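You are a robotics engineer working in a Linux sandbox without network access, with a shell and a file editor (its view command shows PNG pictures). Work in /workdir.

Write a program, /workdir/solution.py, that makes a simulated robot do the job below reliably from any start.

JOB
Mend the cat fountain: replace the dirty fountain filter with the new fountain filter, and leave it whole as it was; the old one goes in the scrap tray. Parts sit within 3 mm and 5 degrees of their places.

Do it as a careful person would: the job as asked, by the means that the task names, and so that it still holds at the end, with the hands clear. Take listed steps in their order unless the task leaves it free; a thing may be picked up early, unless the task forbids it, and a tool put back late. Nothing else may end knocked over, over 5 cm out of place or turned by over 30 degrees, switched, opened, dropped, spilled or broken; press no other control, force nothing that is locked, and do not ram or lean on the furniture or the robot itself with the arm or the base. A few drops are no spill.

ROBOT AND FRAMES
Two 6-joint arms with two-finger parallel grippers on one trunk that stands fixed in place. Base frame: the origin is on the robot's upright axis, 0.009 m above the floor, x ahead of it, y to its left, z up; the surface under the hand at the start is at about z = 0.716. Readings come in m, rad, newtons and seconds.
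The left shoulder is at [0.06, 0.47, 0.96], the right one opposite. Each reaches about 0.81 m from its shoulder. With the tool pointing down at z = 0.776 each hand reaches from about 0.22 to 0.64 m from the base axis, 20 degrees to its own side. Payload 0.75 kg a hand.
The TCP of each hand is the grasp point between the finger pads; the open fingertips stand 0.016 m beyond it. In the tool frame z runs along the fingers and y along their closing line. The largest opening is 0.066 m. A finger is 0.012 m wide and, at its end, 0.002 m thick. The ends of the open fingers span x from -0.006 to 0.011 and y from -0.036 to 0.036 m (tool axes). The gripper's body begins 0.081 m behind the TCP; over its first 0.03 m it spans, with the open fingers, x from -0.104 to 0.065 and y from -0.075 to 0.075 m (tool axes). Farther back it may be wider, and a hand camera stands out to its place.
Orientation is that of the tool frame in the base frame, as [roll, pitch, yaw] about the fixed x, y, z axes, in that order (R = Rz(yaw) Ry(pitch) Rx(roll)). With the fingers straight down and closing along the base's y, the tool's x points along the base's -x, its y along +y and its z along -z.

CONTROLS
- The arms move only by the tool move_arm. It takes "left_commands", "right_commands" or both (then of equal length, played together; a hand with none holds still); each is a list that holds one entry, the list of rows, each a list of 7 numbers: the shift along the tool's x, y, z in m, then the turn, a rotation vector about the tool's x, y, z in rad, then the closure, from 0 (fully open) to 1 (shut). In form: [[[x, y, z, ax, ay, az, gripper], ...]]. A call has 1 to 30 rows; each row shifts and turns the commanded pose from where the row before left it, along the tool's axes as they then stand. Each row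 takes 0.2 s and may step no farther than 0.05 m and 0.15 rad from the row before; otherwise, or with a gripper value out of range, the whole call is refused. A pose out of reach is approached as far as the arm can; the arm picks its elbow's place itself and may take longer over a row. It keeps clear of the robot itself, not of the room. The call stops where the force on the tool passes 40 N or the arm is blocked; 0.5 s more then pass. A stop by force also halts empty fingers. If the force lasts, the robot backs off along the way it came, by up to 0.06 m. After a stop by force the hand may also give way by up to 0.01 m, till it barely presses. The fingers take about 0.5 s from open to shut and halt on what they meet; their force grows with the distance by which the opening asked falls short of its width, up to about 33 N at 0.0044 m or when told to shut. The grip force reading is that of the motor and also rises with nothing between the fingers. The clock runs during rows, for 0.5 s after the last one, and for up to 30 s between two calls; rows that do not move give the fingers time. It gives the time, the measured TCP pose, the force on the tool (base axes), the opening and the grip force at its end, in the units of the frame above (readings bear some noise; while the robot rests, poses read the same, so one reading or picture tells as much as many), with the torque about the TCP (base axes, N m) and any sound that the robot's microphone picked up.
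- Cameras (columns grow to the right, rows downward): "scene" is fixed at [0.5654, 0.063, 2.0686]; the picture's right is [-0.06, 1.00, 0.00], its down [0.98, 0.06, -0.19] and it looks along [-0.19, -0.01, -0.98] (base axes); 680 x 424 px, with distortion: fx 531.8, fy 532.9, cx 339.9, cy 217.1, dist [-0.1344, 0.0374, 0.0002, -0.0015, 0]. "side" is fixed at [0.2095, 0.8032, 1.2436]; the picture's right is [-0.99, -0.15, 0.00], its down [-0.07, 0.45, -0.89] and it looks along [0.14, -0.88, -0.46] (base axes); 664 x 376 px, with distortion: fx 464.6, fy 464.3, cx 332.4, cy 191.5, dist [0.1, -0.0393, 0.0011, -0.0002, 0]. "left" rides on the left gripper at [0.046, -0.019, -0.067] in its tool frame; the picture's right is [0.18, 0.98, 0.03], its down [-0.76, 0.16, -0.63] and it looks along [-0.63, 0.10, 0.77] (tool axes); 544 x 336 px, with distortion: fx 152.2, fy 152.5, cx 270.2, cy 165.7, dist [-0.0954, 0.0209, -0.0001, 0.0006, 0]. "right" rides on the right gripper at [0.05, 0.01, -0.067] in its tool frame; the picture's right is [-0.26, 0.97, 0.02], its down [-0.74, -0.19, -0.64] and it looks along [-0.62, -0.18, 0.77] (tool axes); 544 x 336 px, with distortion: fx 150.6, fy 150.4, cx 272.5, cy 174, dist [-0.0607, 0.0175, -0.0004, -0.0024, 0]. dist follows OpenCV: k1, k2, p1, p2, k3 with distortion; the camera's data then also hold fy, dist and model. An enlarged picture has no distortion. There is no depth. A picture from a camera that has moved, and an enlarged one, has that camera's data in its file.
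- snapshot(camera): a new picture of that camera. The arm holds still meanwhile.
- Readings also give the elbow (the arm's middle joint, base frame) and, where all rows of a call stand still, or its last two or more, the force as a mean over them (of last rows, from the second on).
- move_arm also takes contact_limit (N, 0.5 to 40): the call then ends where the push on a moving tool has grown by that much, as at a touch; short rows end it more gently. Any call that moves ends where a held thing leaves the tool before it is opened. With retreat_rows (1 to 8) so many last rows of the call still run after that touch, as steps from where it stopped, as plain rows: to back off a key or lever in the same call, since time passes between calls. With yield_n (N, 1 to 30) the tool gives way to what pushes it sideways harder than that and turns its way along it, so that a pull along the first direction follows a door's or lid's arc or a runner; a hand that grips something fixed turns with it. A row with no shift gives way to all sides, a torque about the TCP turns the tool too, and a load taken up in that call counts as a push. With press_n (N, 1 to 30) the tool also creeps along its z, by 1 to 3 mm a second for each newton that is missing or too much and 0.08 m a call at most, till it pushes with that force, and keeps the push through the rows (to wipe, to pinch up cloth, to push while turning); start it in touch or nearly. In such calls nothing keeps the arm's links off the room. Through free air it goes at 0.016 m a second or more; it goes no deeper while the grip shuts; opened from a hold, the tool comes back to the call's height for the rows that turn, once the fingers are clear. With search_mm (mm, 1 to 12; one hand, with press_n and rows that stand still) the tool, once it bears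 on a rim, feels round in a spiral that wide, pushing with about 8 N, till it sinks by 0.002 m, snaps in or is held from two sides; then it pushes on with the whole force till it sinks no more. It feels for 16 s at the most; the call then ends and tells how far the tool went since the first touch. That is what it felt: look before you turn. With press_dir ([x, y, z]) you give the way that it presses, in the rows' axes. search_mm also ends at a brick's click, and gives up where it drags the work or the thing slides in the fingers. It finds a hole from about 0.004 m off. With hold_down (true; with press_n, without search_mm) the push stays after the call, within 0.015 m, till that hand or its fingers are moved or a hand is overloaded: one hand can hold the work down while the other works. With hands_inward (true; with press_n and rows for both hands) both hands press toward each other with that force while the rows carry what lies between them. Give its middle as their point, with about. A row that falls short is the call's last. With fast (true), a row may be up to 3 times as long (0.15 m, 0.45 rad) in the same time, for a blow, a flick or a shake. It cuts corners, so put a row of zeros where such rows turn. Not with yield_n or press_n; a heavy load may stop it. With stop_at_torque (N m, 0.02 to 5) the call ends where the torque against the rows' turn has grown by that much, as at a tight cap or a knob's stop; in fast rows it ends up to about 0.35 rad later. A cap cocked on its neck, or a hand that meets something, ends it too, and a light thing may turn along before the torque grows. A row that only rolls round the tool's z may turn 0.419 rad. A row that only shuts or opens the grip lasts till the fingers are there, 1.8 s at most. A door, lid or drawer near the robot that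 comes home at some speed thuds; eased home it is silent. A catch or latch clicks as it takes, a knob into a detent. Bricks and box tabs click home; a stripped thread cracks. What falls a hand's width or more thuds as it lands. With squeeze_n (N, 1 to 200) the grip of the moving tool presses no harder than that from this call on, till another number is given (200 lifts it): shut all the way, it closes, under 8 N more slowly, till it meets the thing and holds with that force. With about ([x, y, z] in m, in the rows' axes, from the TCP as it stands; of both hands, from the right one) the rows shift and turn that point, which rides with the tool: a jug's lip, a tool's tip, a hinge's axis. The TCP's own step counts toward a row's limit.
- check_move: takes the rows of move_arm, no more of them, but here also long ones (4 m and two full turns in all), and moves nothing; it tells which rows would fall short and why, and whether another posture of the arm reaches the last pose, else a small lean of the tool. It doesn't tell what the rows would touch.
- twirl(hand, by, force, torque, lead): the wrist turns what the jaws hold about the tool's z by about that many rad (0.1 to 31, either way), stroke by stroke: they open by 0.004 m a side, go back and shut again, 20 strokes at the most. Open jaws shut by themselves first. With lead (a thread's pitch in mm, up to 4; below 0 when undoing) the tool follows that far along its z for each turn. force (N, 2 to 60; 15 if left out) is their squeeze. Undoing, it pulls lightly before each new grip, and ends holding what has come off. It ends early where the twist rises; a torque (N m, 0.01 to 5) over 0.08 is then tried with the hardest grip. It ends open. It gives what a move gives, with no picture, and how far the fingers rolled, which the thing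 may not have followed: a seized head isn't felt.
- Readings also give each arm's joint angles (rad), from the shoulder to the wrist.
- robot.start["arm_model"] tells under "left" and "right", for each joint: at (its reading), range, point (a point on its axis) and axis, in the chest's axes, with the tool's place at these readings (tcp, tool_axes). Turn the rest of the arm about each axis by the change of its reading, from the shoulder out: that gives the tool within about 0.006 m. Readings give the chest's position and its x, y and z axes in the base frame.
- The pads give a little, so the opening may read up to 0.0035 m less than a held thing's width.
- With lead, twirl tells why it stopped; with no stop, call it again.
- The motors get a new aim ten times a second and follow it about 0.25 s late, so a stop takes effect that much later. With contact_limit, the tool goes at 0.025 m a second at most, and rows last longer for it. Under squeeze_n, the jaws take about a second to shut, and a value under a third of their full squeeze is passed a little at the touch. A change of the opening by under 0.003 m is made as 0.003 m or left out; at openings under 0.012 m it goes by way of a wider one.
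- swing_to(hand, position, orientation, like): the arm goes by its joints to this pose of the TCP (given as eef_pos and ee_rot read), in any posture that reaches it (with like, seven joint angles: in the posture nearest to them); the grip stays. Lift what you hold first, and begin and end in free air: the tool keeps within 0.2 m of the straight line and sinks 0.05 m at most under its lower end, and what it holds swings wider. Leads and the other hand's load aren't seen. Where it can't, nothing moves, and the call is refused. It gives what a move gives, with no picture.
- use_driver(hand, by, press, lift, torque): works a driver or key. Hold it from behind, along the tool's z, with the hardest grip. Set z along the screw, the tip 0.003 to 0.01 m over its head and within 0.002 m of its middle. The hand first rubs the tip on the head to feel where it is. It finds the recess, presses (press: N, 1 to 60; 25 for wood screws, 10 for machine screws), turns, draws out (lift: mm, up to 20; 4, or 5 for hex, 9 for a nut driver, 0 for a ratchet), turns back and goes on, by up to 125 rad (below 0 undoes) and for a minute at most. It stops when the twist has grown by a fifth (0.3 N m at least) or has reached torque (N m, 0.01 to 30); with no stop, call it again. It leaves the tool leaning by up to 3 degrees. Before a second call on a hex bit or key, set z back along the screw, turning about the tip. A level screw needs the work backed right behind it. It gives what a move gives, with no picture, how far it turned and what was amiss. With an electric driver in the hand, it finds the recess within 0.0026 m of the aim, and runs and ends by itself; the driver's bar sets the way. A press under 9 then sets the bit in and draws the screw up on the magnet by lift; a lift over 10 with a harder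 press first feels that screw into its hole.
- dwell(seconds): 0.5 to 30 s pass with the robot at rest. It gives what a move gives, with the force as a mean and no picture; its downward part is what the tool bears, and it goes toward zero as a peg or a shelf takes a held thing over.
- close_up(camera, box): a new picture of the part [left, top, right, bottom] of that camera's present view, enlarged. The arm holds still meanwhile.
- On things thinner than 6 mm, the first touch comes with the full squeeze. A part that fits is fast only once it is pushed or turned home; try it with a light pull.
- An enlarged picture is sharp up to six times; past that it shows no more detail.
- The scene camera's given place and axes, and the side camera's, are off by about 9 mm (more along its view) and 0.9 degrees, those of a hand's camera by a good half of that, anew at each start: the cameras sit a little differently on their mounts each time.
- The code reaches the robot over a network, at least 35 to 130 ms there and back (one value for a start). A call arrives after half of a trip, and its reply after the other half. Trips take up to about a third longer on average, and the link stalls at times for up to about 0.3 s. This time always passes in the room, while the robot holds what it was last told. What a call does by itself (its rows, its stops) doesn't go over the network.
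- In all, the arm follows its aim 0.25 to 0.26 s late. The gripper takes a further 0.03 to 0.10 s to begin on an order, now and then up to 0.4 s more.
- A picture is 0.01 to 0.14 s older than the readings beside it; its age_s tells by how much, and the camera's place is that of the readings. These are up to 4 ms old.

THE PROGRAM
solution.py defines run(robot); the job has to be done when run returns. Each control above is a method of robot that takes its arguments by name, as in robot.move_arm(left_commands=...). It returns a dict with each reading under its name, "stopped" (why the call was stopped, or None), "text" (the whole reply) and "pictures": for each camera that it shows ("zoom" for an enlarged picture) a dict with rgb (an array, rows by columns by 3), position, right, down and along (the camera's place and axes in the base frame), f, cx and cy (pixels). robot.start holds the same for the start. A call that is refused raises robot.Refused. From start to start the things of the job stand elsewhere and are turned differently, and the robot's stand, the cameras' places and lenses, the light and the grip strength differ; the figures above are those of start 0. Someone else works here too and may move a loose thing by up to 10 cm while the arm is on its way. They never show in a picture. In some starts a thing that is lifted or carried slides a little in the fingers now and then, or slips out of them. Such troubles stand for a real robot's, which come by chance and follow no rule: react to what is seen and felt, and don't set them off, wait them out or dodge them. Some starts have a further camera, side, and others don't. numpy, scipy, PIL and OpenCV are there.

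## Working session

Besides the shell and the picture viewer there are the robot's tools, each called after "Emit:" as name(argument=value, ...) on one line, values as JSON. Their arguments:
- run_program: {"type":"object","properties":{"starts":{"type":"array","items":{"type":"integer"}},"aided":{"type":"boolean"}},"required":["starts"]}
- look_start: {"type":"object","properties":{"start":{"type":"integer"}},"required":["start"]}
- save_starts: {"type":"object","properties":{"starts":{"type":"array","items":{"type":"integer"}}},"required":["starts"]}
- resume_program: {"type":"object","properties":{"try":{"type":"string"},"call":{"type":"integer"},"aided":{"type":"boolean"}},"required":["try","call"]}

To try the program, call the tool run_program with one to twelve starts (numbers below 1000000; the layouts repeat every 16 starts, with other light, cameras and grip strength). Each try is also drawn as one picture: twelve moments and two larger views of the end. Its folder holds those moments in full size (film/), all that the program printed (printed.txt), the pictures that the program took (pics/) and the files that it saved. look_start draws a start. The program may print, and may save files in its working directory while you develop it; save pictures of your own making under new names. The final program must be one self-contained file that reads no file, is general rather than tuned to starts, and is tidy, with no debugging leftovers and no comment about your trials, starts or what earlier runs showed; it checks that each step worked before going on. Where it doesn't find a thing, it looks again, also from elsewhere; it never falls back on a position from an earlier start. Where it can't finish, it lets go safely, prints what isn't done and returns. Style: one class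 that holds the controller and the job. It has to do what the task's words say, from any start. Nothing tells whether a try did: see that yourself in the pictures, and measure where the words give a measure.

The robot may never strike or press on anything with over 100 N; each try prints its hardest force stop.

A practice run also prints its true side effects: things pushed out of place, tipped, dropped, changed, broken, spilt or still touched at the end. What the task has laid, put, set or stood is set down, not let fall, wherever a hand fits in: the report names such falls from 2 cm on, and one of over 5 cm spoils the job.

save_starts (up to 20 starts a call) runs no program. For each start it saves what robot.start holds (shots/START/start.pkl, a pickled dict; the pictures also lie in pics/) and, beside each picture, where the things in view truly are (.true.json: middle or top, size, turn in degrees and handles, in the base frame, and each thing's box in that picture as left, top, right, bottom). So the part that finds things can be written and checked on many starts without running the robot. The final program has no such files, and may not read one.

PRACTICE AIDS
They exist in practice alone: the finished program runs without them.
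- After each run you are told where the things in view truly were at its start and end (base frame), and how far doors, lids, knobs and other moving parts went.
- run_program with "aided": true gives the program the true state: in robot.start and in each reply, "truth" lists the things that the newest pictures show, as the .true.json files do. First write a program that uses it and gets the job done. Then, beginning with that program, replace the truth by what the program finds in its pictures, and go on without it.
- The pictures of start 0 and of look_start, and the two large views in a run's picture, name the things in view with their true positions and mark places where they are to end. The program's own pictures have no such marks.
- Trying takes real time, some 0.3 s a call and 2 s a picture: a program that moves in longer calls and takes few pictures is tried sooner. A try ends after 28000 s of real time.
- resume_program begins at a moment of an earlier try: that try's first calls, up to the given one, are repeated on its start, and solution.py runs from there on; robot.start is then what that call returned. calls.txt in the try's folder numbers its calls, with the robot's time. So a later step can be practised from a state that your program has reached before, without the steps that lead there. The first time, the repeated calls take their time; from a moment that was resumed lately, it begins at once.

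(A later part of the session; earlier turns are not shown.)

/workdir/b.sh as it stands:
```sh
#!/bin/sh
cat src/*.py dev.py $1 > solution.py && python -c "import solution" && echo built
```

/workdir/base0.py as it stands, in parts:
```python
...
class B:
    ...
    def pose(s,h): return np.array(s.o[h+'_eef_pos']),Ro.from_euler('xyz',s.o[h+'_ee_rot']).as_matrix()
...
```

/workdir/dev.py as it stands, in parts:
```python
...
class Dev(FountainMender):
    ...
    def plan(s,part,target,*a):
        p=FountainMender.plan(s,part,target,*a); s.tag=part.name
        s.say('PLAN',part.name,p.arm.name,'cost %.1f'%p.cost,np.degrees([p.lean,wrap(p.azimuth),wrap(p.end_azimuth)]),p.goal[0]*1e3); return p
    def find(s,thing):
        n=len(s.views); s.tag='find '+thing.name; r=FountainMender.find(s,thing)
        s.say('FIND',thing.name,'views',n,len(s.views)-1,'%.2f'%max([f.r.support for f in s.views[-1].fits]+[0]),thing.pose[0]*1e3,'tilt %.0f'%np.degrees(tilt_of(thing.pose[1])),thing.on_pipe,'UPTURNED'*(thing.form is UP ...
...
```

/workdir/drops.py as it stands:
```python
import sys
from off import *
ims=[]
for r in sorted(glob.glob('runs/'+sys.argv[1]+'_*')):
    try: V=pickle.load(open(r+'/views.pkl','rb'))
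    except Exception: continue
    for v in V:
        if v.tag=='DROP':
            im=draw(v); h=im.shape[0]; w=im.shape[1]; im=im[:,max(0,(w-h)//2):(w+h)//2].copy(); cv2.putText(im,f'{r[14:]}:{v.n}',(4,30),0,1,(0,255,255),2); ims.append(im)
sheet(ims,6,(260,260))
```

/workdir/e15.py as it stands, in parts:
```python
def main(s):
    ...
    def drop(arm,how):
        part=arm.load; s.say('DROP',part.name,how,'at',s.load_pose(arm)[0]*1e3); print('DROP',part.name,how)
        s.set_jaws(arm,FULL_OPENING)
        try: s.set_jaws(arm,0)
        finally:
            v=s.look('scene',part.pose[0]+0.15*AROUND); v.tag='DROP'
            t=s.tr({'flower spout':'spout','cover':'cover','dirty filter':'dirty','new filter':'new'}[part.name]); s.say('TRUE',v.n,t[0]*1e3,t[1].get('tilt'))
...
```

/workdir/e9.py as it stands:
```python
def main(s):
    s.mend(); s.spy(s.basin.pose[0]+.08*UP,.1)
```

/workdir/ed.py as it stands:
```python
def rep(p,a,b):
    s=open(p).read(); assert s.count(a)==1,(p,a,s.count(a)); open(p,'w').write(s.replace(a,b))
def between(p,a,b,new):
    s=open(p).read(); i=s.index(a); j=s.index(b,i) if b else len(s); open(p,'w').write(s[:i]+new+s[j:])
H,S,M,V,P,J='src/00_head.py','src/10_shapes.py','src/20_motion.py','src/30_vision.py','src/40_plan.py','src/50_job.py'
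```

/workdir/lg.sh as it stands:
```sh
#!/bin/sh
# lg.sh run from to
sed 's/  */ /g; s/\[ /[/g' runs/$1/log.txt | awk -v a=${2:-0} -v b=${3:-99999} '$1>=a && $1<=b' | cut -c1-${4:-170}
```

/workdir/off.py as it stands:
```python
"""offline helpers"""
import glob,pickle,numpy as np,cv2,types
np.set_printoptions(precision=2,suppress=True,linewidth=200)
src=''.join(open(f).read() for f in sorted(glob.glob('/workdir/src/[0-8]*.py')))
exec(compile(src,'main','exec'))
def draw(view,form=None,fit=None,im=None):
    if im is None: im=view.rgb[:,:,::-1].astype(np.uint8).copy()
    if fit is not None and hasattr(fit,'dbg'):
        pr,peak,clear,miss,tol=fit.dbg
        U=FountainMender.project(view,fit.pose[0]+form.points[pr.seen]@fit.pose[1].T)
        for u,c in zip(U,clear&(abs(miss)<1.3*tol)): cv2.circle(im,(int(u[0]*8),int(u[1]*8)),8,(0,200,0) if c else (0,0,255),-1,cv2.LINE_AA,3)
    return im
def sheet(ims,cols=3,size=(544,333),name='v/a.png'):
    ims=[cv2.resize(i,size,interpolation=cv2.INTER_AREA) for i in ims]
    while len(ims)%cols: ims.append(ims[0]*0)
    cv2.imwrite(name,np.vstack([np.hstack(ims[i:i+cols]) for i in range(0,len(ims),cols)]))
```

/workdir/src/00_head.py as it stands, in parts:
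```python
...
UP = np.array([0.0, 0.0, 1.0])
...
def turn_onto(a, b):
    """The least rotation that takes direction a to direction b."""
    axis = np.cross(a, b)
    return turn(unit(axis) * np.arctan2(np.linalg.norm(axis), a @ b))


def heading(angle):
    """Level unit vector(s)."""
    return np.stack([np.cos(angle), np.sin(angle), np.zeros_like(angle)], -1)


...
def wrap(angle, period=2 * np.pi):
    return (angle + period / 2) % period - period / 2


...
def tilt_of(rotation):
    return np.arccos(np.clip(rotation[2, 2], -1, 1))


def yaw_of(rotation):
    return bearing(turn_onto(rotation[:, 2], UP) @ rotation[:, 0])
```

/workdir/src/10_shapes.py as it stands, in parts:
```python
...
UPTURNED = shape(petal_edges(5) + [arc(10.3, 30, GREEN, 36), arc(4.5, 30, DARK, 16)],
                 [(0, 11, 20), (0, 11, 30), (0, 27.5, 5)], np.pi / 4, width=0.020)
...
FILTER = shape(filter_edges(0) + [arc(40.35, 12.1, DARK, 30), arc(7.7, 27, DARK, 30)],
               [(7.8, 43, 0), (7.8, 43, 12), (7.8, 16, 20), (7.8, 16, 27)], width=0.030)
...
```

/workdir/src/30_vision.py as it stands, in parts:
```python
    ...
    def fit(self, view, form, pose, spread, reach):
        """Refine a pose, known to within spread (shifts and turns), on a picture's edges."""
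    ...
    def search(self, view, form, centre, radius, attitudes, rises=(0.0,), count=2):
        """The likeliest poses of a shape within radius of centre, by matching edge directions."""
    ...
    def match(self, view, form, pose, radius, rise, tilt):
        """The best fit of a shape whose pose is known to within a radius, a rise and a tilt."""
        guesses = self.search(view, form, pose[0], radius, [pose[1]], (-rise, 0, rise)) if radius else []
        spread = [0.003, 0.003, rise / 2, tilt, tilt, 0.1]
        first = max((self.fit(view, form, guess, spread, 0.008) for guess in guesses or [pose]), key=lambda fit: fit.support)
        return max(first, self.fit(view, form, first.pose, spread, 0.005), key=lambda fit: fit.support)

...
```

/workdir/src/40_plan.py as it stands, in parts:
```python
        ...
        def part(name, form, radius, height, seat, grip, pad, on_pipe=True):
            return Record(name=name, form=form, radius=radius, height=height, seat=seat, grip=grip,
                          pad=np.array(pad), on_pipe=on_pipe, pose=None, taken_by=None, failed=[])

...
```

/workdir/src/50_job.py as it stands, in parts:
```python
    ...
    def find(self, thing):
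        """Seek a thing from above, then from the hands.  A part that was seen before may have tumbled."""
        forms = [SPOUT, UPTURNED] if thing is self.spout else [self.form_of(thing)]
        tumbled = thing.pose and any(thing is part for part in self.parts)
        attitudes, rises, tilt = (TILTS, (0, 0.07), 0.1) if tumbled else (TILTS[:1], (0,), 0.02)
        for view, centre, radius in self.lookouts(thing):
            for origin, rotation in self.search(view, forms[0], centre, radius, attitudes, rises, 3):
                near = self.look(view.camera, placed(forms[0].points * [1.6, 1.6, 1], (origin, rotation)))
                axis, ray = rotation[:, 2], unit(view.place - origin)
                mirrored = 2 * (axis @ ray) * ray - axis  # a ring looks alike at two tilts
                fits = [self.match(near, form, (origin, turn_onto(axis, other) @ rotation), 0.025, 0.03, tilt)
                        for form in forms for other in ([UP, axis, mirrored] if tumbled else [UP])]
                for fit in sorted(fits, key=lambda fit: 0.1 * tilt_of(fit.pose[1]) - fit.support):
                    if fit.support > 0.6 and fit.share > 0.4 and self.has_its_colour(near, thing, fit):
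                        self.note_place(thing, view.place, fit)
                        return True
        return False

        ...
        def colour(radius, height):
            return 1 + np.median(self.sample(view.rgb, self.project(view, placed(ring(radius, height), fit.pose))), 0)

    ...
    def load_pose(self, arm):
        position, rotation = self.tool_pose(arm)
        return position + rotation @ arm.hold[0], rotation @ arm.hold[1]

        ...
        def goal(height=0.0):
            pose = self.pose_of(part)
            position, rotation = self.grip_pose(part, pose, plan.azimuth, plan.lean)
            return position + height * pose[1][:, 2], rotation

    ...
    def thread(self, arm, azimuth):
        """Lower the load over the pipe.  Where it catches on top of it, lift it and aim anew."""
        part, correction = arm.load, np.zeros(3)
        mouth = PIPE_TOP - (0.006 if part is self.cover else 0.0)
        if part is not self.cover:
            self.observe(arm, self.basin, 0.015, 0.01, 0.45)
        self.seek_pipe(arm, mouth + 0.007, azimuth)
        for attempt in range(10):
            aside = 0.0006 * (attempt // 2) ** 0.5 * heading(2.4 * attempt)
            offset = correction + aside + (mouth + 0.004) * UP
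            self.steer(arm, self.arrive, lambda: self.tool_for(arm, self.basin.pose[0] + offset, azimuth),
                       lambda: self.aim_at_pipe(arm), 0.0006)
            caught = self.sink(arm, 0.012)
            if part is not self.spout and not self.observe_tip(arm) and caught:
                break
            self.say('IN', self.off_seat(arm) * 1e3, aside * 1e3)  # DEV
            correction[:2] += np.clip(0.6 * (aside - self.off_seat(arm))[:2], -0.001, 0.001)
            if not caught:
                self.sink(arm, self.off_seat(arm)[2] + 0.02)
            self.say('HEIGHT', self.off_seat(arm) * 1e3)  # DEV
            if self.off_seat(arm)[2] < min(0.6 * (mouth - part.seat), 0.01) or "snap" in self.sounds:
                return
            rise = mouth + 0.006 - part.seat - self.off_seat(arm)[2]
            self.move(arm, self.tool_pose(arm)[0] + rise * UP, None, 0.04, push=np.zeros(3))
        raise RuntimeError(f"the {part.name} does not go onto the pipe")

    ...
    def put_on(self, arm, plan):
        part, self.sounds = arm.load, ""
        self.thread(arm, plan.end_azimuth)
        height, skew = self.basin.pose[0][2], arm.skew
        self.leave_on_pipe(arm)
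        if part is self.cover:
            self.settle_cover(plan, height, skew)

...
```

View /workdir/v/a.png

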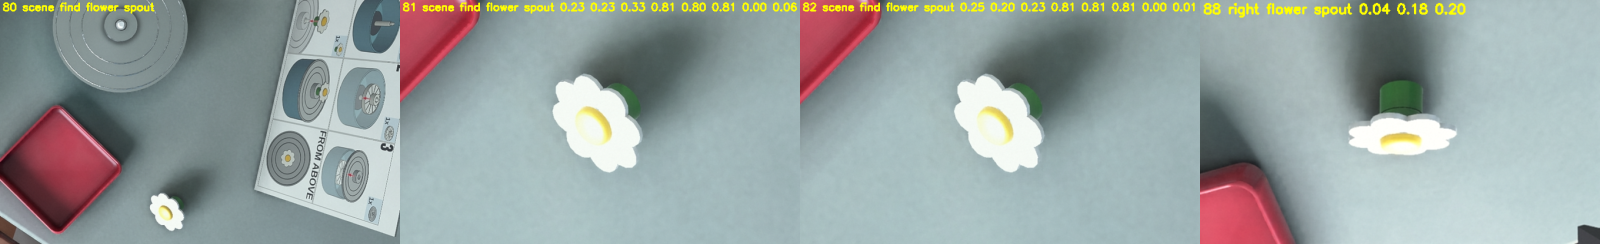

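```bash
cd /workdir && python - <<'E'
from ed import *
between(J,"        if thing is self.spout:  # its heart","        if fit.form is FILTER and not","""        if thing is self.spout:  # its stem is green and its heart yellow
            red, green, _ = colour(7, 30)
            return red / green < 0.8 and tilt_of(fit.pose[1]) < 0.5 if fit.form is UPTURNED else 0.8 < red / green < 1.5
""")
E
sed -i 's/^SEED=0.*/SEED=1; WHICH=["flower spout","cover","dirty filter","new filter"]; HOW=[1]/' e15.py; sed -i "s/; print('DROP',part.name,how)//" e15.py; ./b.sh e15.py
```

```text
built
```

Emit:
run_program(starts=[5,9,11,15,2,6], aided=true)

```text
start 5: the program ran to its end; ended at 887 s after 719 calls; force stops 0; side effects: none; picture: runs/028_start5/film.png
truly, at the start (base frame, m): cat fountain basin middle [0.355, -0.015, 0.774], turned -110.0 degrees; new fountain filter middle [0.372, 0.199, 0.734], turned 22.0 degrees; fountain cover middle [0.355, -0.015, 0.802], turned -110.0 degrees; flower spout middle [0.355, -0.015, 0.832], turned -110.0 degrees; scrap top [0.408, -0.198, 0.724], turned -107.0 degrees; leaflet middle [0.596, 0.077, 0.816], turned -89.0 degrees; scrap tray middle [0.408, -0.198, 0.735], turned -107.0 degrees
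truly, at the end (base frame, m): cat fountain basin middle [0.356, -0.013, 0.774], turned -110.0 degrees; new fountain filter middle [0.356, -0.014, 0.774], turned 67.0 degrees; fountain cover middle [0.356, -0.013, 0.802], turned -86.0 degrees; flower spout middle [0.356, -0.013, 0.832], turned 160.0 degrees; dirty fountain filter middle [0.413, -0.193, 0.738], turned -47.0 degrees; scrap top [0.408, -0.198, 0.724], turned -106.0 degrees; nose cone middle [0.496, 0.442, 0.73], turned -120.0 degrees
Mishap: the flower spout slipped out of the fingers.
Mishap: the flower spout lay upside down.
Mishap: the cover slipped out of the fingers.
Mishap: the dirty filter slipped out of the fingers.
Mishap: the new filter slipped out of the fingers.
Mishap: the new filter is not seen as it should be.
Mishap: the cover slipped out of the fingers.
Mishap: the flower spout slipped out of the fingers.
The fountain is mended.

start 9: the program ran to its end; ended at 566 s after 452 calls; force stops 0; side effects: none; picture: runs/028_start9/film.png
truly, at the start (base frame, m): cat fountain basin middle [0.453, -0.004, 0.786], turned -104.0 degrees; new fountain filter middle [0.497, 0.264, 0.746], turned 140.0 degrees; fountain cover middle [0.453, -0.004, 0.815], turned -104.0 degrees; flower spout middle [0.453, -0.004, 0.844], turned -104.0 degrees; scrap top [0.555, -0.221, 0.737], turned -110.0 degrees; scrap tray middle [0.555, -0.221, 0.748], turned -110.0 degrees
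truly, at the end (base frame, m): cat fountain basin middle [0.454, -0.005, 0.786], turned -104.0 degrees; new fountain filter middle [0.466, 0.051, 0.773], turned -134.0 degrees; fountain cover middle [0.502, 0.566, 0.746], turned -29.0 degrees; flower spout middle [0.432, 0.392, 0.749], turned -71.0 degrees; dirty fountain filter middle [0.559, -0.22, 0.75], turned -125.0 degrees; scrap top [0.555, -0.222, 0.737], turned -110.0 degrees
Mishap: the flower spout slipped out of the fingers.
Mishap: the cover slipped out of the fingers.
Mishap: the dirty filter slipped out of the fingers.
Mishap: the new filter slipped out of the fingers.
Mishap: the new filter is not seen as it should be.
Mishap: the new filter is not seen as it should be.
Mishap: the new filter is not seen as it should be.
Mishap: the new filter is not seen as it should be.
Mishap: the new filter is not seen as it should be.
Mishap: the new filter is not seen as it should be.
Mishap: the new filter is not seen as it should be.
Not done: put in the new filter, put the cover back, put the spout back.

start 11: the program ran to its end; ended at 773 s after 649 calls; force stops 0; side effects: none; picture: runs/028_start11/film.png
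truly, at the start (base frame, m): cat fountain basin middle [0.424, -0.032, 0.77], turned -84.0 degrees; new fountain filter middle [0.379, 0.166, 0.73], turned -17.0 degrees; fountain cover middle [0.424, -0.032, 0.799], turned -84.0 degrees; flower spout middle [0.424, -0.032, 0.828], turned -84.0 degrees; scrap top [0.513, -0.237, 0.721], turned -97.0 degrees; leaflet middle [0.723, 0.089, 0.812], turned -55.0 degrees; scrap tray middle [0.513, -0.237, 0.732], turned -97.0 degrees; nose cone middle [0.511, 0.415, 0.726], turned -90.0 degrees
truly, at the end (base frame, m): cat fountain basin middle [0.425, -0.031, 0.77], turned -84.0 degrees; new fountain filter middle [0.425, -0.031, 0.77], turned -2.0 degrees; fountain cover middle [0.425, -0.031, 0.799], turned -90.0 degrees; flower spout middle [0.425, -0.031, 0.828], turned 95.0 degrees; dirty fountain filter middle [0.513, -0.235, 0.734], turned -35.0 degrees; scrap top [0.512, -0.238, 0.721], turned -98.0 degrees; three-vaned rotor middle [0.505, 0.643, 0.733], turned -138.0 degrees; nose cone middle [0.511, 0.415, 0.726], turned -90.0 degrees
Mishap: the flower spout slipped out of the fingers.
Mishap: the flower spout lay upside down.
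Mishap: the cover slipped out of the fingers.
Mishap: the dirty filter slipped out of the fingers.
Mishap: the new filter slipped out of the fingers.
Mishap: the cover slipped out of the fingers.
Mishap: the flower spout slipped out of the fingers.
The fountain is mended.

start 15: the program ran to its end; ended at 900 s after 751 calls; force stops 0; side effects: none; picture: runs/028_start15/film.png
truly, at the start (base frame, m): cat fountain basin middle [0.404, 0.126, 0.783], turned -91.0 degrees; new fountain filter middle [0.389, 0.338, 0.743], turned 47.0 degrees; fountain cover middle [0.404, 0.126, 0.812], turned -91.0 degrees; flower spout middle [0.404, 0.126, 0.841], turned -91.0 degrees; scrap top [0.504, -0.116, 0.733], turned -64.0 degrees; scrap tray middle [0.504, -0.116, 0.744], turned -64.0 degrees; leaflet middle [0.71, 0.152, 0.825], turned -76.0 degrees
truly, at the end (base frame, m): cat fountain basin middle [0.404, 0.126, 0.783], turned -91.0 degrees; new fountain filter middle [0.403, 0.125, 0.783], turned 152.0 degrees; fountain cover middle [0.403, 0.126, 0.812], turned -71.0 degrees; flower spout middle [0.404, 0.126, 0.841], turned -136.0 degrees; dirty fountain filter middle [0.499, -0.112, 0.747], turned -112.0 degrees; scrap top [0.505, -0.116, 0.733], turned -64.0 degrees; nose cone middle [0.537, 0.556, 0.739], turned -74.0 degrees; three-vaned rotor middle [0.49, 0.72, 0.745], turned -25.0 degrees
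Mishap: the flower spout slipped out of the fingers.
Mishap: the cover slipped out of the fingers.
Mishap: the dirty filter slipped out of the fingers.
Mishap: the new filter slipped out of the fingers.
Mishap: the cover slipped out of the fingers.
Mishap: no hand has a clear way with the cover.
Mishap: the flower spout slipped out of the fingers.
Mishap: the flower spout lay upside down.
The fountain is mended.

start 2: the program ran to its end; ended at 815 s after 681 calls; force stops 0; side effects: none; picture: runs/028_start2/film.png
truly, at the start (base frame, m): cat fountain basin middle [0.389, 0.027, 0.781], turned -72.0 degrees; new fountain filter middle [0.312, 0.219, 0.741], turned 85.0 degrees; fountain cover middle [0.389, 0.027, 0.81], turned -72.0 degrees; flower spout middle [0.389, 0.027, 0.839], turned -72.0 degrees; scrap top [0.465, -0.217, 0.732], turned -102.0 degrees; scrap tray middle [0.465, -0.217, 0.743], turned -102.0 degrees; leaflet middle [0.599, 0.042, 0.823], turned -77.0 degrees
truly, at the end (base frame, m): cat fountain basin middle [0.39, 0.026, 0.781], turned -72.0 degrees; new fountain filter middle [0.39, 0.025, 0.781], turned 129.0 degrees; fountain cover middle [0.39, 0.025, 0.81], turned -49.0 degrees; flower spout middle [0.39, 0.026, 0.839], turned -77.0 degrees; dirty fountain filter middle [0.466, -0.217, 0.745], turned -31.0 degrees; scrap top [0.466, -0.217, 0.732], turned -102.0 degrees; nose cone middle [0.542, 0.526, 0.737], turned -85.0 degrees
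Mishap: the flower spout slipped out of the fingers.
Mishap: the cover slipped out of the fingers.
Mishap: the dirty filter slipped out of the fingers.
Mishap: the new filter slipped out of the fingers.
Mishap: the new filter slipped out of the fingers.
Mishap: the cover slipped out of the fingers.
Mishap: the flower spout slipped out of the fingers.
The fountain is mended.

start 6: the program ran to its end; ended at 550 s after 466 calls; force stops 0; side effects: cf scrap was pushed out of place; cf old was dropped, not set down; picture: runs/028_start6/film.png
truly, at the start (base frame, m): cat fountain basin middle [0.377, 0.204, 0.784], turned -74.0 degrees; new fountain filter middle [0.363, 0.378, 0.744], turned -143.0 degrees; fountain cover middle [0.377, 0.204, 0.813], turned -74.0 degrees; flower spout middle [0.377, 0.204, 0.842], turned -74.0 degrees; scrap top [0.447, 0.008, 0.735], turned -88.0 degrees; scrap tray middle [0.447, 0.008, 0.746], turned -88.0 degrees; leaflet middle [0.632, 0.331, 0.827], turned -51.0 degrees
truly, at the end (base frame, m): cat fountain basin middle [0.376, 0.205, 0.784], turned -74.0 degrees; new fountain filter middle [0.363, 0.378, 0.744], turned -143.0 degrees; fountain cover middle [0.298, 0.798, 0.75], turned 18.0 degrees; flower spout middle [0.354, 0.55, 0.747], turned -120.0 degrees; dirty fountain filter middle [0.434, 0.032, 0.749], turned 115.0 degrees; scrap top [0.487, -0.053, 0.735], turned -82.0 degrees; nose cone middle [0.344, 0.676, 0.74], turned -29.0 degrees
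Mishap: the flower spout slipped out of the fingers.
Mishap: the flower spout lay upside down.
Mishap: the cover slipped out of the fingers.
Mishap: the dirty filter slipped out of the fingers.
Mishap: the dirty filter is not seen as it should be.
Mishap: the left hand does not get to its place.
Mishap: the dirty filter is not seen as it should be.
Mishap: the dirty filter is not seen as it should be.
Mishap: the dirty filter is not seen as it should be.
Mishap: the left hand does not get to its place.
Mishap: the dirty filter is not seen as it should be.
Not done: put the dirty filter in the tray, put in the new filter, put the cover back, put the spout back.
```

```bash
cd /workdir && ./lg.sh 028_start9 340 440 130 | grep -E "TRUE|PLAN|FIND new|MISHAP|see.*FILTER"; ./lg.sh 028_start6 280 440 130 | grep -E "TRUE|PLAN|FIND (dirty|scrap)|MISHAP|see.*FILTER"; grep -h TRUE runs/028_*/log.txt | awk '{printf "%s ",$NF}'; python drops.py 028
```

```text
353.9 see 98 FILTER 0.99/1.00 FILTER 0.99/1.00 FILTER 0.99/1.00 d [-1.2 3.2 -6.3] skew [2.7 -0.8]
357.1 see 99 FILTER 1.00/0.94 FILTER 1.00/0.94 FILTER 1.00/0.94 d [0.3 0.9 -0.1] skew [2.2 -0.6]
358.7 see 100 FILTER 0.94/0.89 FILTER 0.94/0.89 d [0.3 0.5 0.1] skew [2.2 -0.4]
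368.5 TRUE 101 [466. 51. 721.] 122
368.5 MISHAP the new filter slipped out of the fingers
378.3 FIND new filter views 112 117 0.98 [555.2 -217.7 766.5] tilt 41 False 
378.3 PLAN new filter right cost 6.3 [24. 117. 133.6] [375. -170. 738.4]
401.6 see 121 FILTER 0.20/1.00 FILTER 0.35/1.00 FILTER 0.43/1.00 d [0. 0. 0.] skew [-1.1 -2. ]
401.6 MISHAP the new filter is not seen as it should be
411.3 FIND new filter views 132 133 0.98 [555.2 -217.7 766.3] tilt 40 False 
411.3 PLAN new filter right cost 6.4 [24. 97. 113.6] [375. -170. 738.4]
429.1 see 137 FILTER 0.31/1.00 FILTER 0.39/1.00 FILTER 0.41/1.00 d [0. 0. 0.] skew [-1.1 -2. ]
429.1 MISHAP the new filter is not seen as it should be
286.9 PLAN dirty filter left cost 5.0 [24. 10. -19.6] [450. 11.1 738.5]
317.6 TRUE 89 [394. 80. 712.] 153
317.6 MISHAP the dirty filter slipped out of the fingers
327.8 FIND scrap tray views 94 95 0.86 [451.6 2.5 734.5] tilt 0 False 
327.8 FIND dirty filter views 98 99 0.62 [397.4 79. 748.5] tilt 19 False 
327.8 PLAN dirty filter left cost 6.2 [24. 80.8 164.1] [440. 640. 734.5]
341.4 see 105 FILTER 0.60/1.00 FILTER 0.50/1.00 FILTER 0.61/1.00 d [1.4 -0.5 -12. ] skew [-0.5 -1.1]
344.4 see 106 FILTER 0.46/0.94 FILTER 0.49/0.94 FILTER 0.49/0.92 d [0. 0. 0.] skew [-0.5 -1.1]
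344.4 MISHAP the dirty filter is not seen as it should be
354.1 FIND scrap tray views 111 112 0.83 [451.5 2.6 734.5] tilt 0 False 
354.1 FIND dirty filter views 115 116 0.62 [397.5 78.9 748.7] tilt 19 False 
354.1 PLAN dirty filter left cost 6.5 [24. 100.8 -175.9] [440. 640. 734.5]
367.9 see 122 FILTER 0.56/1.00 FILTER 0.52/1.00 FILTER 0.55/1.00 d [0.9 -0.7 -11.2] skew [-0.5 -1.1]
370.9 see 123 FILTER 0.56/0.94 FILTER 0.54/0.94 FILTER 0.50/0.94 d [-0.4 0.7 -1.5] skew [-0.5 -1.1]
372.5 see 124 FILTER 0.26/0.90 FILTER 0.64/0.91 d [4.2 -7.9 1.5] skew [-0.5 -1.1]
373.6 see 125 FILTER 0.45/0.88 FILTER 0.58/0.89 d [3.7 -4.2 -0.2] skew [-0.5 -1.1]
375.0 see 126 FILTER 0.61/0.89 FILTER 0.58/0.89 d [5.1 -4.4 -0.8] skew [-0.5 -1.1]
376.3 see 127 FILTER 0.60/0.90 FILTER 0.61/0.90 d [1.6 -6.2 -0.1] skew [-0.5 -1.1]
376.3 MISHAP the left hand does not get to its place
386.8 FIND scrap tray views 132 133 0.88 [473.3 -23. 734.5] tilt 0 False 
386.8 FIND dirty filter views 136 137 0.71 [414.7 52.9 744.6] tilt 14 False 
386.8 PLAN dirty filter left cost 7.4 [32. 40.4 83.2] [445. 635. 734.5]
400.9 see 143 FILTER 0.60/0.92 FILTER 0.54/0.92 FILTER 0.61/0.91 d [0.9 1.8 2.8] skew [-0.5 -1.1]
403.7 see 144 FILTER 0.62/0.93 FILTER 0.46/0.93 FILTER 0.61/0.94 d [3.1 0.8 -10.9] skew [-0.5 -1.1]
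405.1 see 145 FILTER 0.57/0.94 FILTER 0.56/0.94 FILTER 0.58/0.94 d [2. 0.5 -1. ] skew [-0.5 -1.1]
406.6 see 146 FILTER 0.44/0.88 FILTER 0.53/0.89 d [0. 0. 0.] skew [-0.5 -1.1]
406.6 MISHAP the dirty filter is not seen as it should be
416.7 FIND scrap tray views 151 152 0.80 [479.7 -32. 734.5] tilt 0 False 
416.7 FIND dirty filter views 155 156 0.71 [423.4 46.2 744.3] tilt 13 False 
416.7 PLAN dirty filter left cost 9.1 [32. 30.6 63.2] [445. 635. 734.5]
430.7 see 162 FILTER 0.65/0.88 FILTER 0.63/0.88 FILTER 0.64/0.88 d [1.1 1.2 2.1] skew [-0.5 -1.1]
433.5 see 163 FILTER 0.61/0.93 FILTER 0.47/0.93 FILTER 0.63/0.93 d [4.6 0.9 -10.3] skew [-0.5 -1.1]
434.9 see 164 FILTER 0.57/0.92 FILTER 0.57/0.92 FILTER 0.58/0.92 d [2.3 -0.3 0.2] skew [-0.5 -1.1]
436.5 see 165 FILTER 0.39/0.89 FILTER 0.52/0.91 d [0. 0. 0.] skew [-0.5 -1.1]
436.5 MISHAP the dirty filter is not seen as it should be
180 2 0 0 0 0 0 12 21 0 32 180 0 0 0 0 18 0 180 10 0 0 0 0 180 0 153 0 5 0 122 
```

View /workdir/v/a.png

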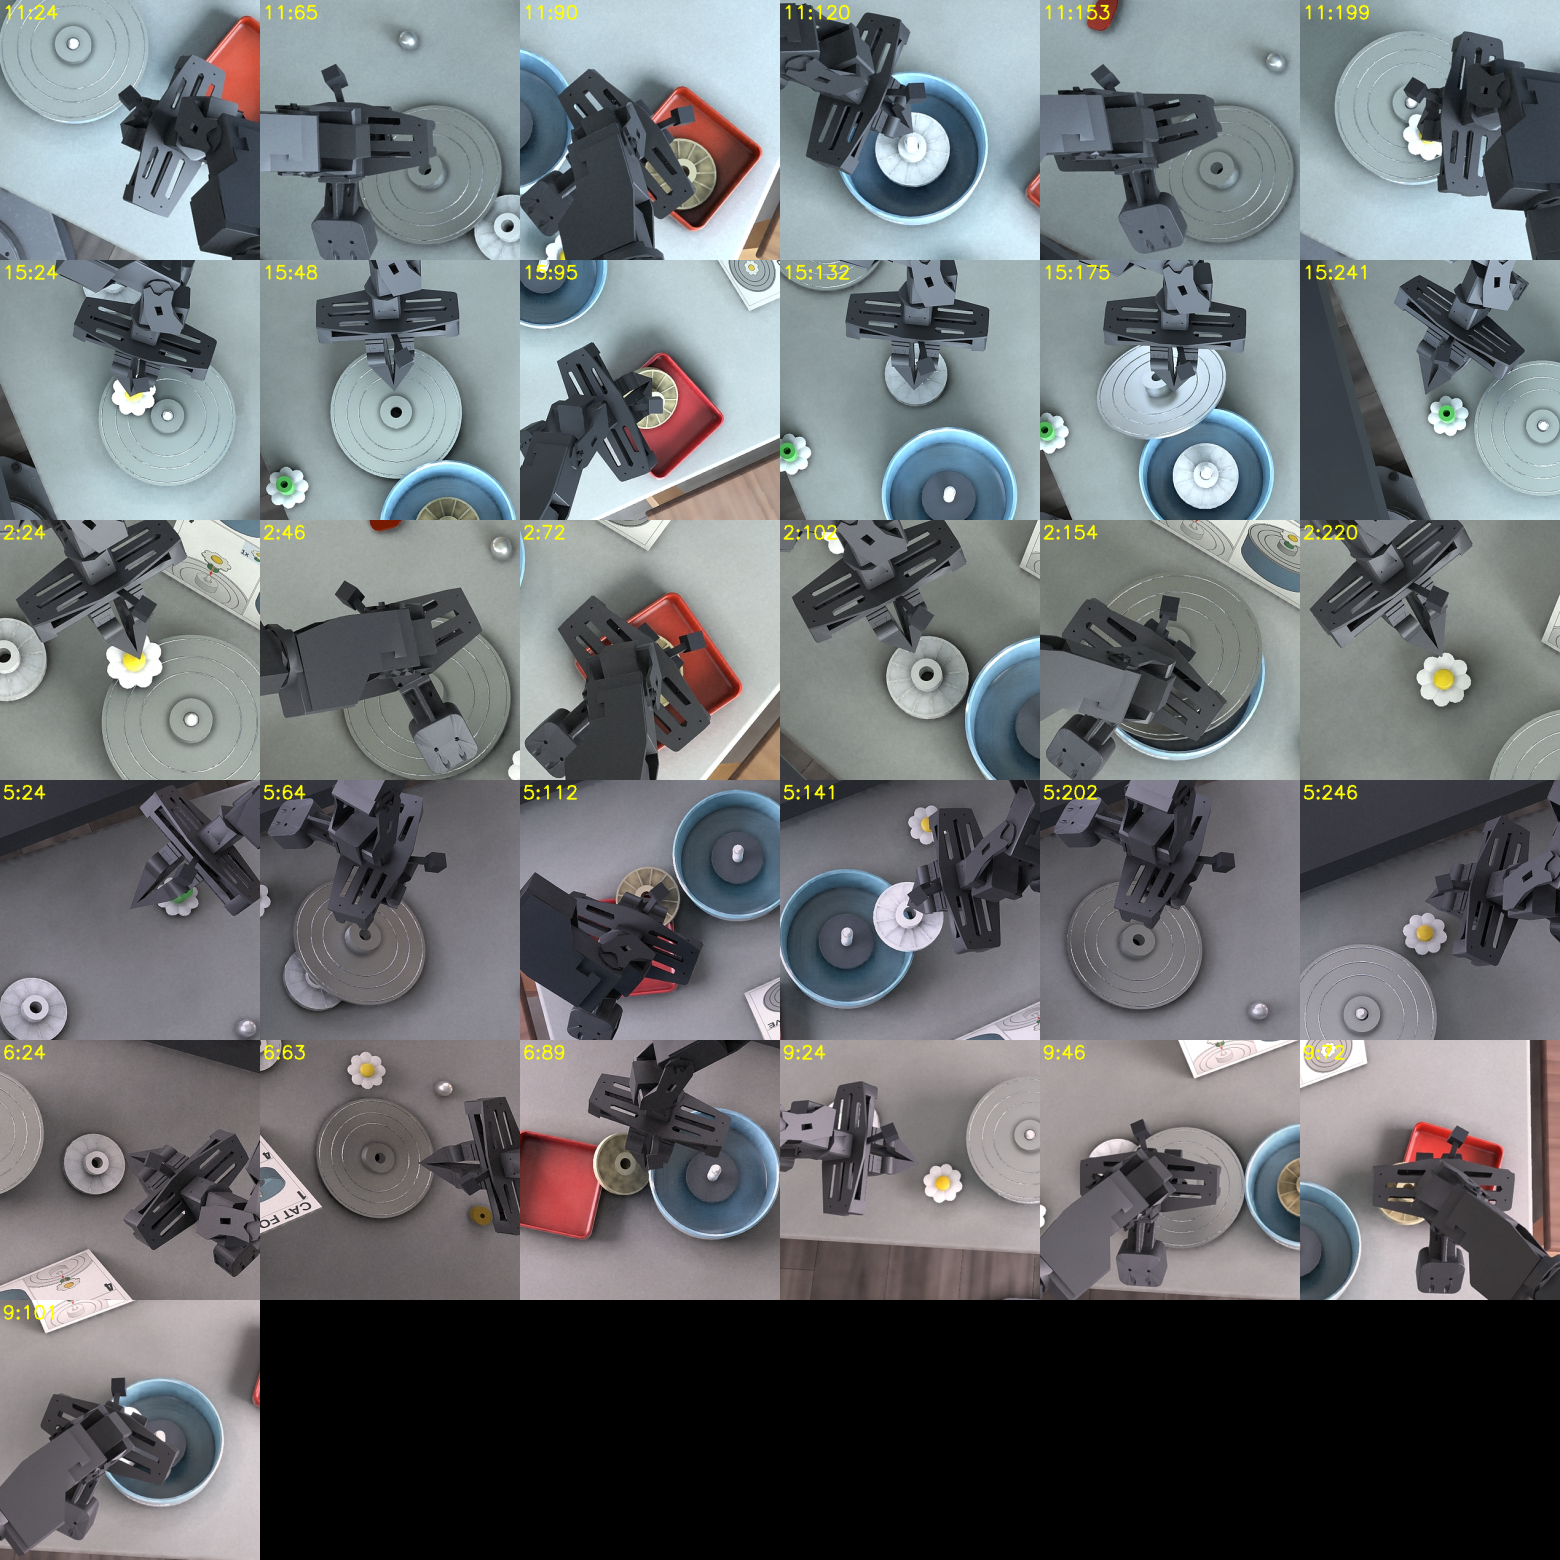

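```bash
cd /workdir && python - <<'E'
from ed import *
between(J,"                fits = [self.match(near, form,","                    if fit.support > 0.6 and","""                poses = [(origin, turn_onto(axis, other) @ rotation) for other in ([UP, axis, mirrored] if tumbled else [UP])]
                for form in forms:
                    fit = max((self.match(near, form, pose, 0.025, 0.03, tilt) for pose in poses),
                              key=lambda fit: fit.support - 0.1 * tilt_of(fit.pose[1]))
""")
rep(J,"""        for attempt in range(10):
            aside = 0.0006 * (attempt // 2) ** 0.5 * heading(2.4 * attempt)""","""        for attempt in range(14):
            aside = 0.0005 * attempt ** 0.5 * heading(2.4 * attempt)""")
rep(J,"""        part, self.sounds = arm.load, ""
""","""        part, self.sounds = arm.load, ""
        if part.form.period:  # it may have turned as the fingers closed
            plan.end_azimuth += wrap(yaw_of(plan.goal[1]) - yaw_of(self.load_pose(arm)[1]), part.form.period)
""")
E
./b.sh e9.py; rm -f runs/02[0-7]_*/views.pkl
```

```text
built
```

Emit:
run_program(starts=[100,101,102,103,104,105,106,107], aided=true)

```text
start 100: the program ran to its end; ended at 477 s after 376 calls; force stops 0; side effects: none; picture: runs/029_start100/film.png
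truly, at the start (base frame, m): cat fountain basin middle [0.424, -0.008, 0.769], turned -78.0 degrees; new fountain filter middle [0.289, 0.197, 0.729], turned 36.0 degrees; fountain cover middle [0.424, -0.008, 0.798], turned -78.0 degrees; flower spout middle [0.424, -0.008, 0.827], turned -78.0 degrees; scrap top [0.508, -0.181, 0.72], turned -87.0 degrees; leaflet middle [0.629, 0.187, 0.811], turned -91.0 degrees; scrap tray middle [0.508, -0.181, 0.731], turned -87.0 degrees; nose cone middle [0.424, 0.52, 0.725], turned -106.0 degrees
truly, at the end (base frame, m): cat fountain basin middle [0.428, -0.011, 0.769], turned -78.0 degrees; new fountain filter middle [0.429, -0.011, 0.769], turned 38.0 degrees; fountain cover middle [0.429, -0.011, 0.798], turned -74.0 degrees; flower spout middle [0.428, -0.011, 0.827], turned -79.0 degrees; dirty fountain filter middle [0.505, -0.179, 0.733], turned -96.0 degrees; scrap top [0.508, -0.181, 0.72], turned -87.0 degrees; nose cone middle [0.424, 0.52, 0.725], turned -106.0 degrees; three-vaned rotor middle [0.45, 0.655, 0.732], turned -64.0 degrees
The fountain is mended.

start 101: the program ran to its end; ended at 487 s after 418 calls; force stops 0; side effects: none; picture: runs/029_start101/film.png
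truly, at the start (base frame, m): cat fountain basin middle [0.355, -0.015, 0.77], turned -110.0 degrees; new fountain filter middle [0.372, 0.199, 0.73], turned 22.0 degrees; fountain cover middle [0.355, -0.015, 0.798], turned -110.0 degrees; flower spout middle [0.355, -0.015, 0.828], turned -110.0 degrees; scrap top [0.408, -0.198, 0.72], turned -107.0 degrees; scrap tray middle [0.408, -0.198, 0.731], turned -107.0 degrees; leaflet middle [0.596, 0.077, 0.812], turned -89.0 degrees
truly, at the end (base frame, m): cat fountain basin middle [0.356, -0.015, 0.77], turned -110.0 degrees; new fountain filter middle [0.355, -0.015, 0.77], turned 25.0 degrees; fountain cover middle [0.356, -0.016, 0.798], turned -113.0 degrees; flower spout middle [0.356, -0.015, 0.828], turned -110.0 degrees; dirty fountain filter middle [0.4, -0.206, 0.734], turned -79.0 degrees; scrap top [0.408, -0.198, 0.72], turned -107.0 degrees; nose cone middle [0.496, 0.442, 0.726], turned -120.0 degrees
The fountain is mended.

start 102: the program ran to its end; ended at 398 s after 343 calls; force stops 0; side effects: none; picture: runs/029_start102/film.png
truly, at the start (base frame, m): cat fountain basin middle [0.377, 0.204, 0.785], turned -73.0 degrees; new fountain filter middle [0.362, 0.378, 0.745], turned -143.0 degrees; fountain cover middle [0.377, 0.204, 0.813], turned -73.0 degrees; flower spout middle [0.377, 0.204, 0.843], turned -73.0 degrees; scrap top [0.447, 0.008, 0.735], turned -88.0 degrees; scrap tray middle [0.447, 0.008, 0.746], turned -88.0 degrees; leaflet middle [0.632, 0.331, 0.827], turned -51.0 degrees; nose cone middle [0.343, 0.676, 0.741], turned -29.0 degrees
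truly, at the end (base frame, m): cat fountain basin middle [0.377, 0.204, 0.785], turned -74.0 degrees; new fountain filter middle [0.377, 0.203, 0.785], turned -166.0 degrees; fountain cover middle [0.377, 0.204, 0.813], turned -78.0 degrees; flower spout middle [0.377, 0.204, 0.843], turned -73.0 degrees; dirty fountain filter middle [0.449, 0.006, 0.749], turned -95.0 degrees; scrap top [0.447, 0.008, 0.735], turned -88.0 degrees; nose cone middle [0.343, 0.676, 0.741], turned -29.0 degrees
The fountain is mended.

start 103: the program ran to its end; ended at 425 s after 351 calls; force stops 0; side effects: none; picture: runs/029_start103/film.png
truly, at the start (base frame, m): cat fountain basin middle [0.365, -0.112, 0.775], turned -85.0 degrees; new fountain filter middle [0.429, 0.06, 0.735], turned -154.0 degrees; fountain cover middle [0.365, -0.112, 0.804], turned -85.0 degrees; flower spout middle [0.365, -0.112, 0.833], turned -85.0 degrees; scrap top [0.365, -0.321, 0.726], turned -111.0 degrees; scrap tray middle [0.365, -0.321, 0.737], turned -111.0 degrees; leaflet middle [0.676, -0.084, 0.818], turned -81.0 degrees; nose cone middle [0.578, 0.285, 0.731], turned -155.0 degrees
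truly, at the end (base frame, m): cat fountain basin middle [0.365, -0.111, 0.775], turned -85.0 degrees; new fountain filter middle [0.364, -0.112, 0.775], turned -139.0 degrees; fountain cover middle [0.365, -0.112, 0.804], turned -87.0 degrees; flower spout middle [0.365, -0.111, 0.833], turned -85.0 degrees; dirty fountain filter middle [0.367, -0.32, 0.739], turned -112.0 degrees; scrap top [0.365, -0.321, 0.726], turned -111.0 degrees; scrap tray middle [0.365, -0.321, 0.737], turned -111.0 degrees
The fountain is mended.

start 104: the program ran to its end; ended at 501 s after 408 calls; force stops 0; side effects: none; picture: runs/029_start104/film.png
truly, at the start (base frame, m): cat fountain basin middle [0.409, -0.024, 0.781], turned -52.0 degrees; new fountain filter middle [0.314, 0.212, 0.741], turned -32.0 degrees; fountain cover middle [0.409, -0.024, 0.809], turned -52.0 degrees; flower spout middle [0.409, -0.024, 0.839], turned -52.0 degrees; scrap top [0.491, -0.197, 0.731], turned -70.0 degrees; scrap tray middle [0.491, -0.197, 0.742], turned -70.0 degrees
truly, at the end (base frame, m): cat fountain basin middle [0.408, -0.025, 0.781], turned -52.0 degrees; new fountain filter middle [0.407, -0.024, 0.781], turned -20.0 degrees; fountain cover middle [0.408, -0.025, 0.809], turned -55.0 degrees; flower spout middle [0.408, -0.025, 0.839], turned -52.0 degrees; dirty fountain filter middle [0.49, -0.192, 0.745], turned -70.0 degrees; scrap top [0.491, -0.197, 0.731], turned -70.0 degrees; three-vaned rotor middle [0.495, 0.597, 0.743], turned -140.0 degrees; nose cone middle [0.491, 0.439, 0.737], turned -50.0 degrees
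Mishap: the cover slipped out of the fingers.
Mishap: the cover is not seen as it should be.
The fountain is mended.

start 105: the program ran to its end; ended at 420 s after 325 calls; force stops 0; side effects: none; picture: runs/029_start105/film.png
truly, at the start (base frame, m): cat fountain basin middle [0.399, -0.049, 0.774], turned -104.0 degrees; new fountain filter middle [0.442, 0.219, 0.734], turned 140.0 degrees; fountain cover middle [0.399, -0.049, 0.803], turned -104.0 degrees; flower spout middle [0.399, -0.049, 0.832], turned -104.0 degrees; scrap top [0.5, -0.266, 0.724], turned -110.0 degrees; scrap tray middle [0.5, -0.266, 0.735], turned -110.0 degrees
truly, at the end (base frame, m): cat fountain basin middle [0.398, -0.05, 0.774], turned -104.0 degrees; new fountain filter middle [0.399, -0.05, 0.774], turned 136.0 degrees; fountain cover middle [0.398, -0.05, 0.803], turned -102.0 degrees; flower spout middle [0.398, -0.05, 0.832], turned -104.0 degrees; dirty fountain filter middle [0.501, -0.264, 0.738], turned -133.0 degrees; scrap top [0.501, -0.266, 0.724], turned -110.0 degrees
The fountain is mended.

start 106: the program ran to its end; ended at 449 s after 363 calls; force stops 0; side effects: none; picture: runs/029_start106/film.png
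truly, at the start (base frame, m): cat fountain basin middle [0.32, -0.062, 0.777], turned -96.0 degrees; new fountain filter middle [0.428, 0.162, 0.737], turned 104.0 degrees; fountain cover middle [0.32, -0.062, 0.805], turned -96.0 degrees; flower spout middle [0.32, -0.062, 0.835], turned -96.0 degrees; scrap top [0.462, -0.254, 0.727], turned -85.0 degrees; scrap tray middle [0.462, -0.254, 0.738], turned -85.0 degrees; leaflet middle [0.657, 0.006, 0.819], turned -111.0 degrees; nose cone middle [0.474, 0.417, 0.733], turned -61.0 degrees
truly, at the end (base frame, m): cat fountain basin middle [0.321, -0.064, 0.777], turned -95.0 degrees; new fountain filter middle [0.32, -0.064, 0.777], turned 95.0 degrees; fountain cover middle [0.32, -0.064, 0.805], turned -95.0 degrees; flower spout middle [0.321, -0.064, 0.835], turned -93.0 degrees; dirty fountain filter middle [0.455, -0.254, 0.741], turned -125.0 degrees; scrap top [0.461, -0.254, 0.727], turned -85.0 degrees; three-vaned rotor middle [0.47, 0.603, 0.739], turned -48.0 degrees; nose cone middle [0.474, 0.417, 0.733], turned -61.0 degrees
The fountain is mended.

start 107: the program ran to its end; ended at 403 s after 324 calls; force stops 0; side effects: none; picture: runs/029_start107/film.png
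truly, at the start (base frame, m): cat fountain basin middle [0.424, -0.032, 0.773], turned -84.0 degrees; new fountain filter middle [0.379, 0.166, 0.733], turned -17.0 degrees; fountain cover middle [0.424, -0.032, 0.802], turned -84.0 degrees; flower spout middle [0.424, -0.032, 0.831], turned -84.0 degrees; scrap top [0.513, -0.237, 0.724], turned -97.0 degrees; scrap tray middle [0.513, -0.237, 0.735], turned -97.0 degrees
truly, at the end (base frame, m): cat fountain basin middle [0.424, -0.031, 0.773], turned -84.0 degrees; new fountain filter middle [0.425, -0.03, 0.773], turned -60.0 degrees; fountain cover middle [0.424, -0.032, 0.802], turned -84.0 degrees; flower spout middle [0.424, -0.031, 0.831], turned -84.0 degrees; dirty fountain filter middle [0.515, -0.228, 0.737], turned -109.0 degrees; scrap top [0.513, -0.237, 0.724], turned -97.0 degrees; three-vaned rotor middle [0.505, 0.643, 0.736], turned -138.0 degrees; nose cone middle [0.511, 0.415, 0.729], turned -90.0 degrees
The fountain is mended.
```

```bash
cd /workdir && cat > st.py <<'E'
import sys,glob,re,numpy as np
for r in sorted(sum([glob.glob(f'runs/{a}_*') for a in sys.argv[1:]],[])):
    try: L=[re.sub(r'\s+',' ',l).replace('[ ','[') for l in open(r+'/log.txt')]
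    except Exception: print(r,'no log'); continue
    sup={}; taps=[]; proud=[]; cost=[]; eye=[]; tips=[]; F=0; find=[]; land=[]; load=1
    for l in L:
        w=l.split()
        if w[1]=='see':
            m=re.findall(r'([A-Z]+) (\d\.\d\d)/',l)
            if m: n=m[-1][0]; sup[n]=min(sup.get(n,1),max(float(b) for a,b in m if a==n))
        if w[1]=='load': load=min(load,float(w[3][:4]))
        if w[1]=='PLAN': cost.append(float(re.search(r'cost (\S+)',l)[1])); taps.append(0)
        if w[1]=='HEIGHT': taps[-1]+=1
        if w[1]=='PROUD': proud.append(w[2])
        if w[1]=='EYE': eye.append(sorted(eval(l[l.rindex('['):]))[1])
        if w[1]=='tip': tips.append(float(w[3]))
        if w[1]=='FIND': find.append(float(re.search(r'views \d+ \d+ (\S+)',l)[1]))
        if w[1]=='LANDED': land.append(round(float(l[l.index('[')+1:l.index(']')].split()[2])))
    print(r[5:],' '.join('%s%.0f'%(k[:2]+k[-1].lower(),v*100) for k,v in sup.items() if v<.75),'ld%.0f'%(load*100),'find%.0f'%(min(find)*100),'eye',min(eye),'cost',max(cost),'taps',[t for t in taps if t],'proud',*proud,'tips %d/%d'%(sum(t<.55 for t in tips),len(tips)),'land',land)
E
python st.py 029 028
```

```text
028_start11 WHe65 FId72 EMy69 ld54 find65 eye 0.79 cost 12.4 taps [1, 2, 1] proud 2.9 tips 0/14 land [4, 0, 1, 2]
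028_start15 WHe63 EMy74 ld49 find27 eye 0.76 cost 8.6 taps [1, 1, 1] proud 4.2 tips 0/10 land [-1, -3, -6, 2, -2, 0]
028_start2 WHe68 ld71 find46 eye 0.83 cost 5.9 taps [1, 1, 5] proud 3.3 tips 0/8 land [-1, -2, 2, -2]
028_start5 WHe74 FIr15 ld77 find29 eye 0.76 cost 7.0 taps [1, 1, 1] proud 9.0 10.0 3.3 tips 0/9 land [1, -2, 2, -4]
028_start6 WHe68 FIr49 ld91 find62 eye 0.81 cost 11.0 taps [] proud tips 0/0 land [0, 3]
028_start9 FIr35 EMy74 ld68 find69 eye 0.81 cost 8.3 taps [] proud tips 0/0 land [-3, -3, 2]
029_start100 EMy70 ld66 find76 eye 0.81 cost 6.3 taps [1, 1, 1] proud 13.6 13.0 3.6 tips 0/12 land [-2, -9, 3]
029_start101 WHe65 ld65 find80 eye 0.81 cost 6.6 taps [1, 1, 7] proud 2.9 tips 0/10 land [1, -1, 1]
029_start102 WHe71 ld73 find78 eye 0.82 cost 8.3 taps [1, 1, 2] proud 3.7 tips 0/12 land [-1, -2, 1]
029_start103 WHe69 EMy70 ld79 find85 eye 0.81 cost 6.8 taps [1, 2, 1] proud 4.1 tips 0/14 land [0, -4, 2]
029_start104 WHe69 COr14 ld66 find75 eye 0.81 cost 7.2 taps [1, 1, 1] proud 3.2 tips 5/14 land [-1, -7, 3]
029_start105 WHe68 EMy73 ld52 find80 eye 0.75 cost 7.8 taps [1, 1, 1] proud 3.1 tips 0/8 land [1, -1, 2]
029_start106 WHe63 ld68 find75 eye 0.81 cost 5.8 taps [1, 1, 2] proud 3.4 tips 0/11 land [2, 0, 2]
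029_start107 WHe65 EMy73 ld63 find82 eye 0.78 cost 6.2 taps [1, 1, 1] proud 4.2 tips 0/8 land [2, 0, 1]
```

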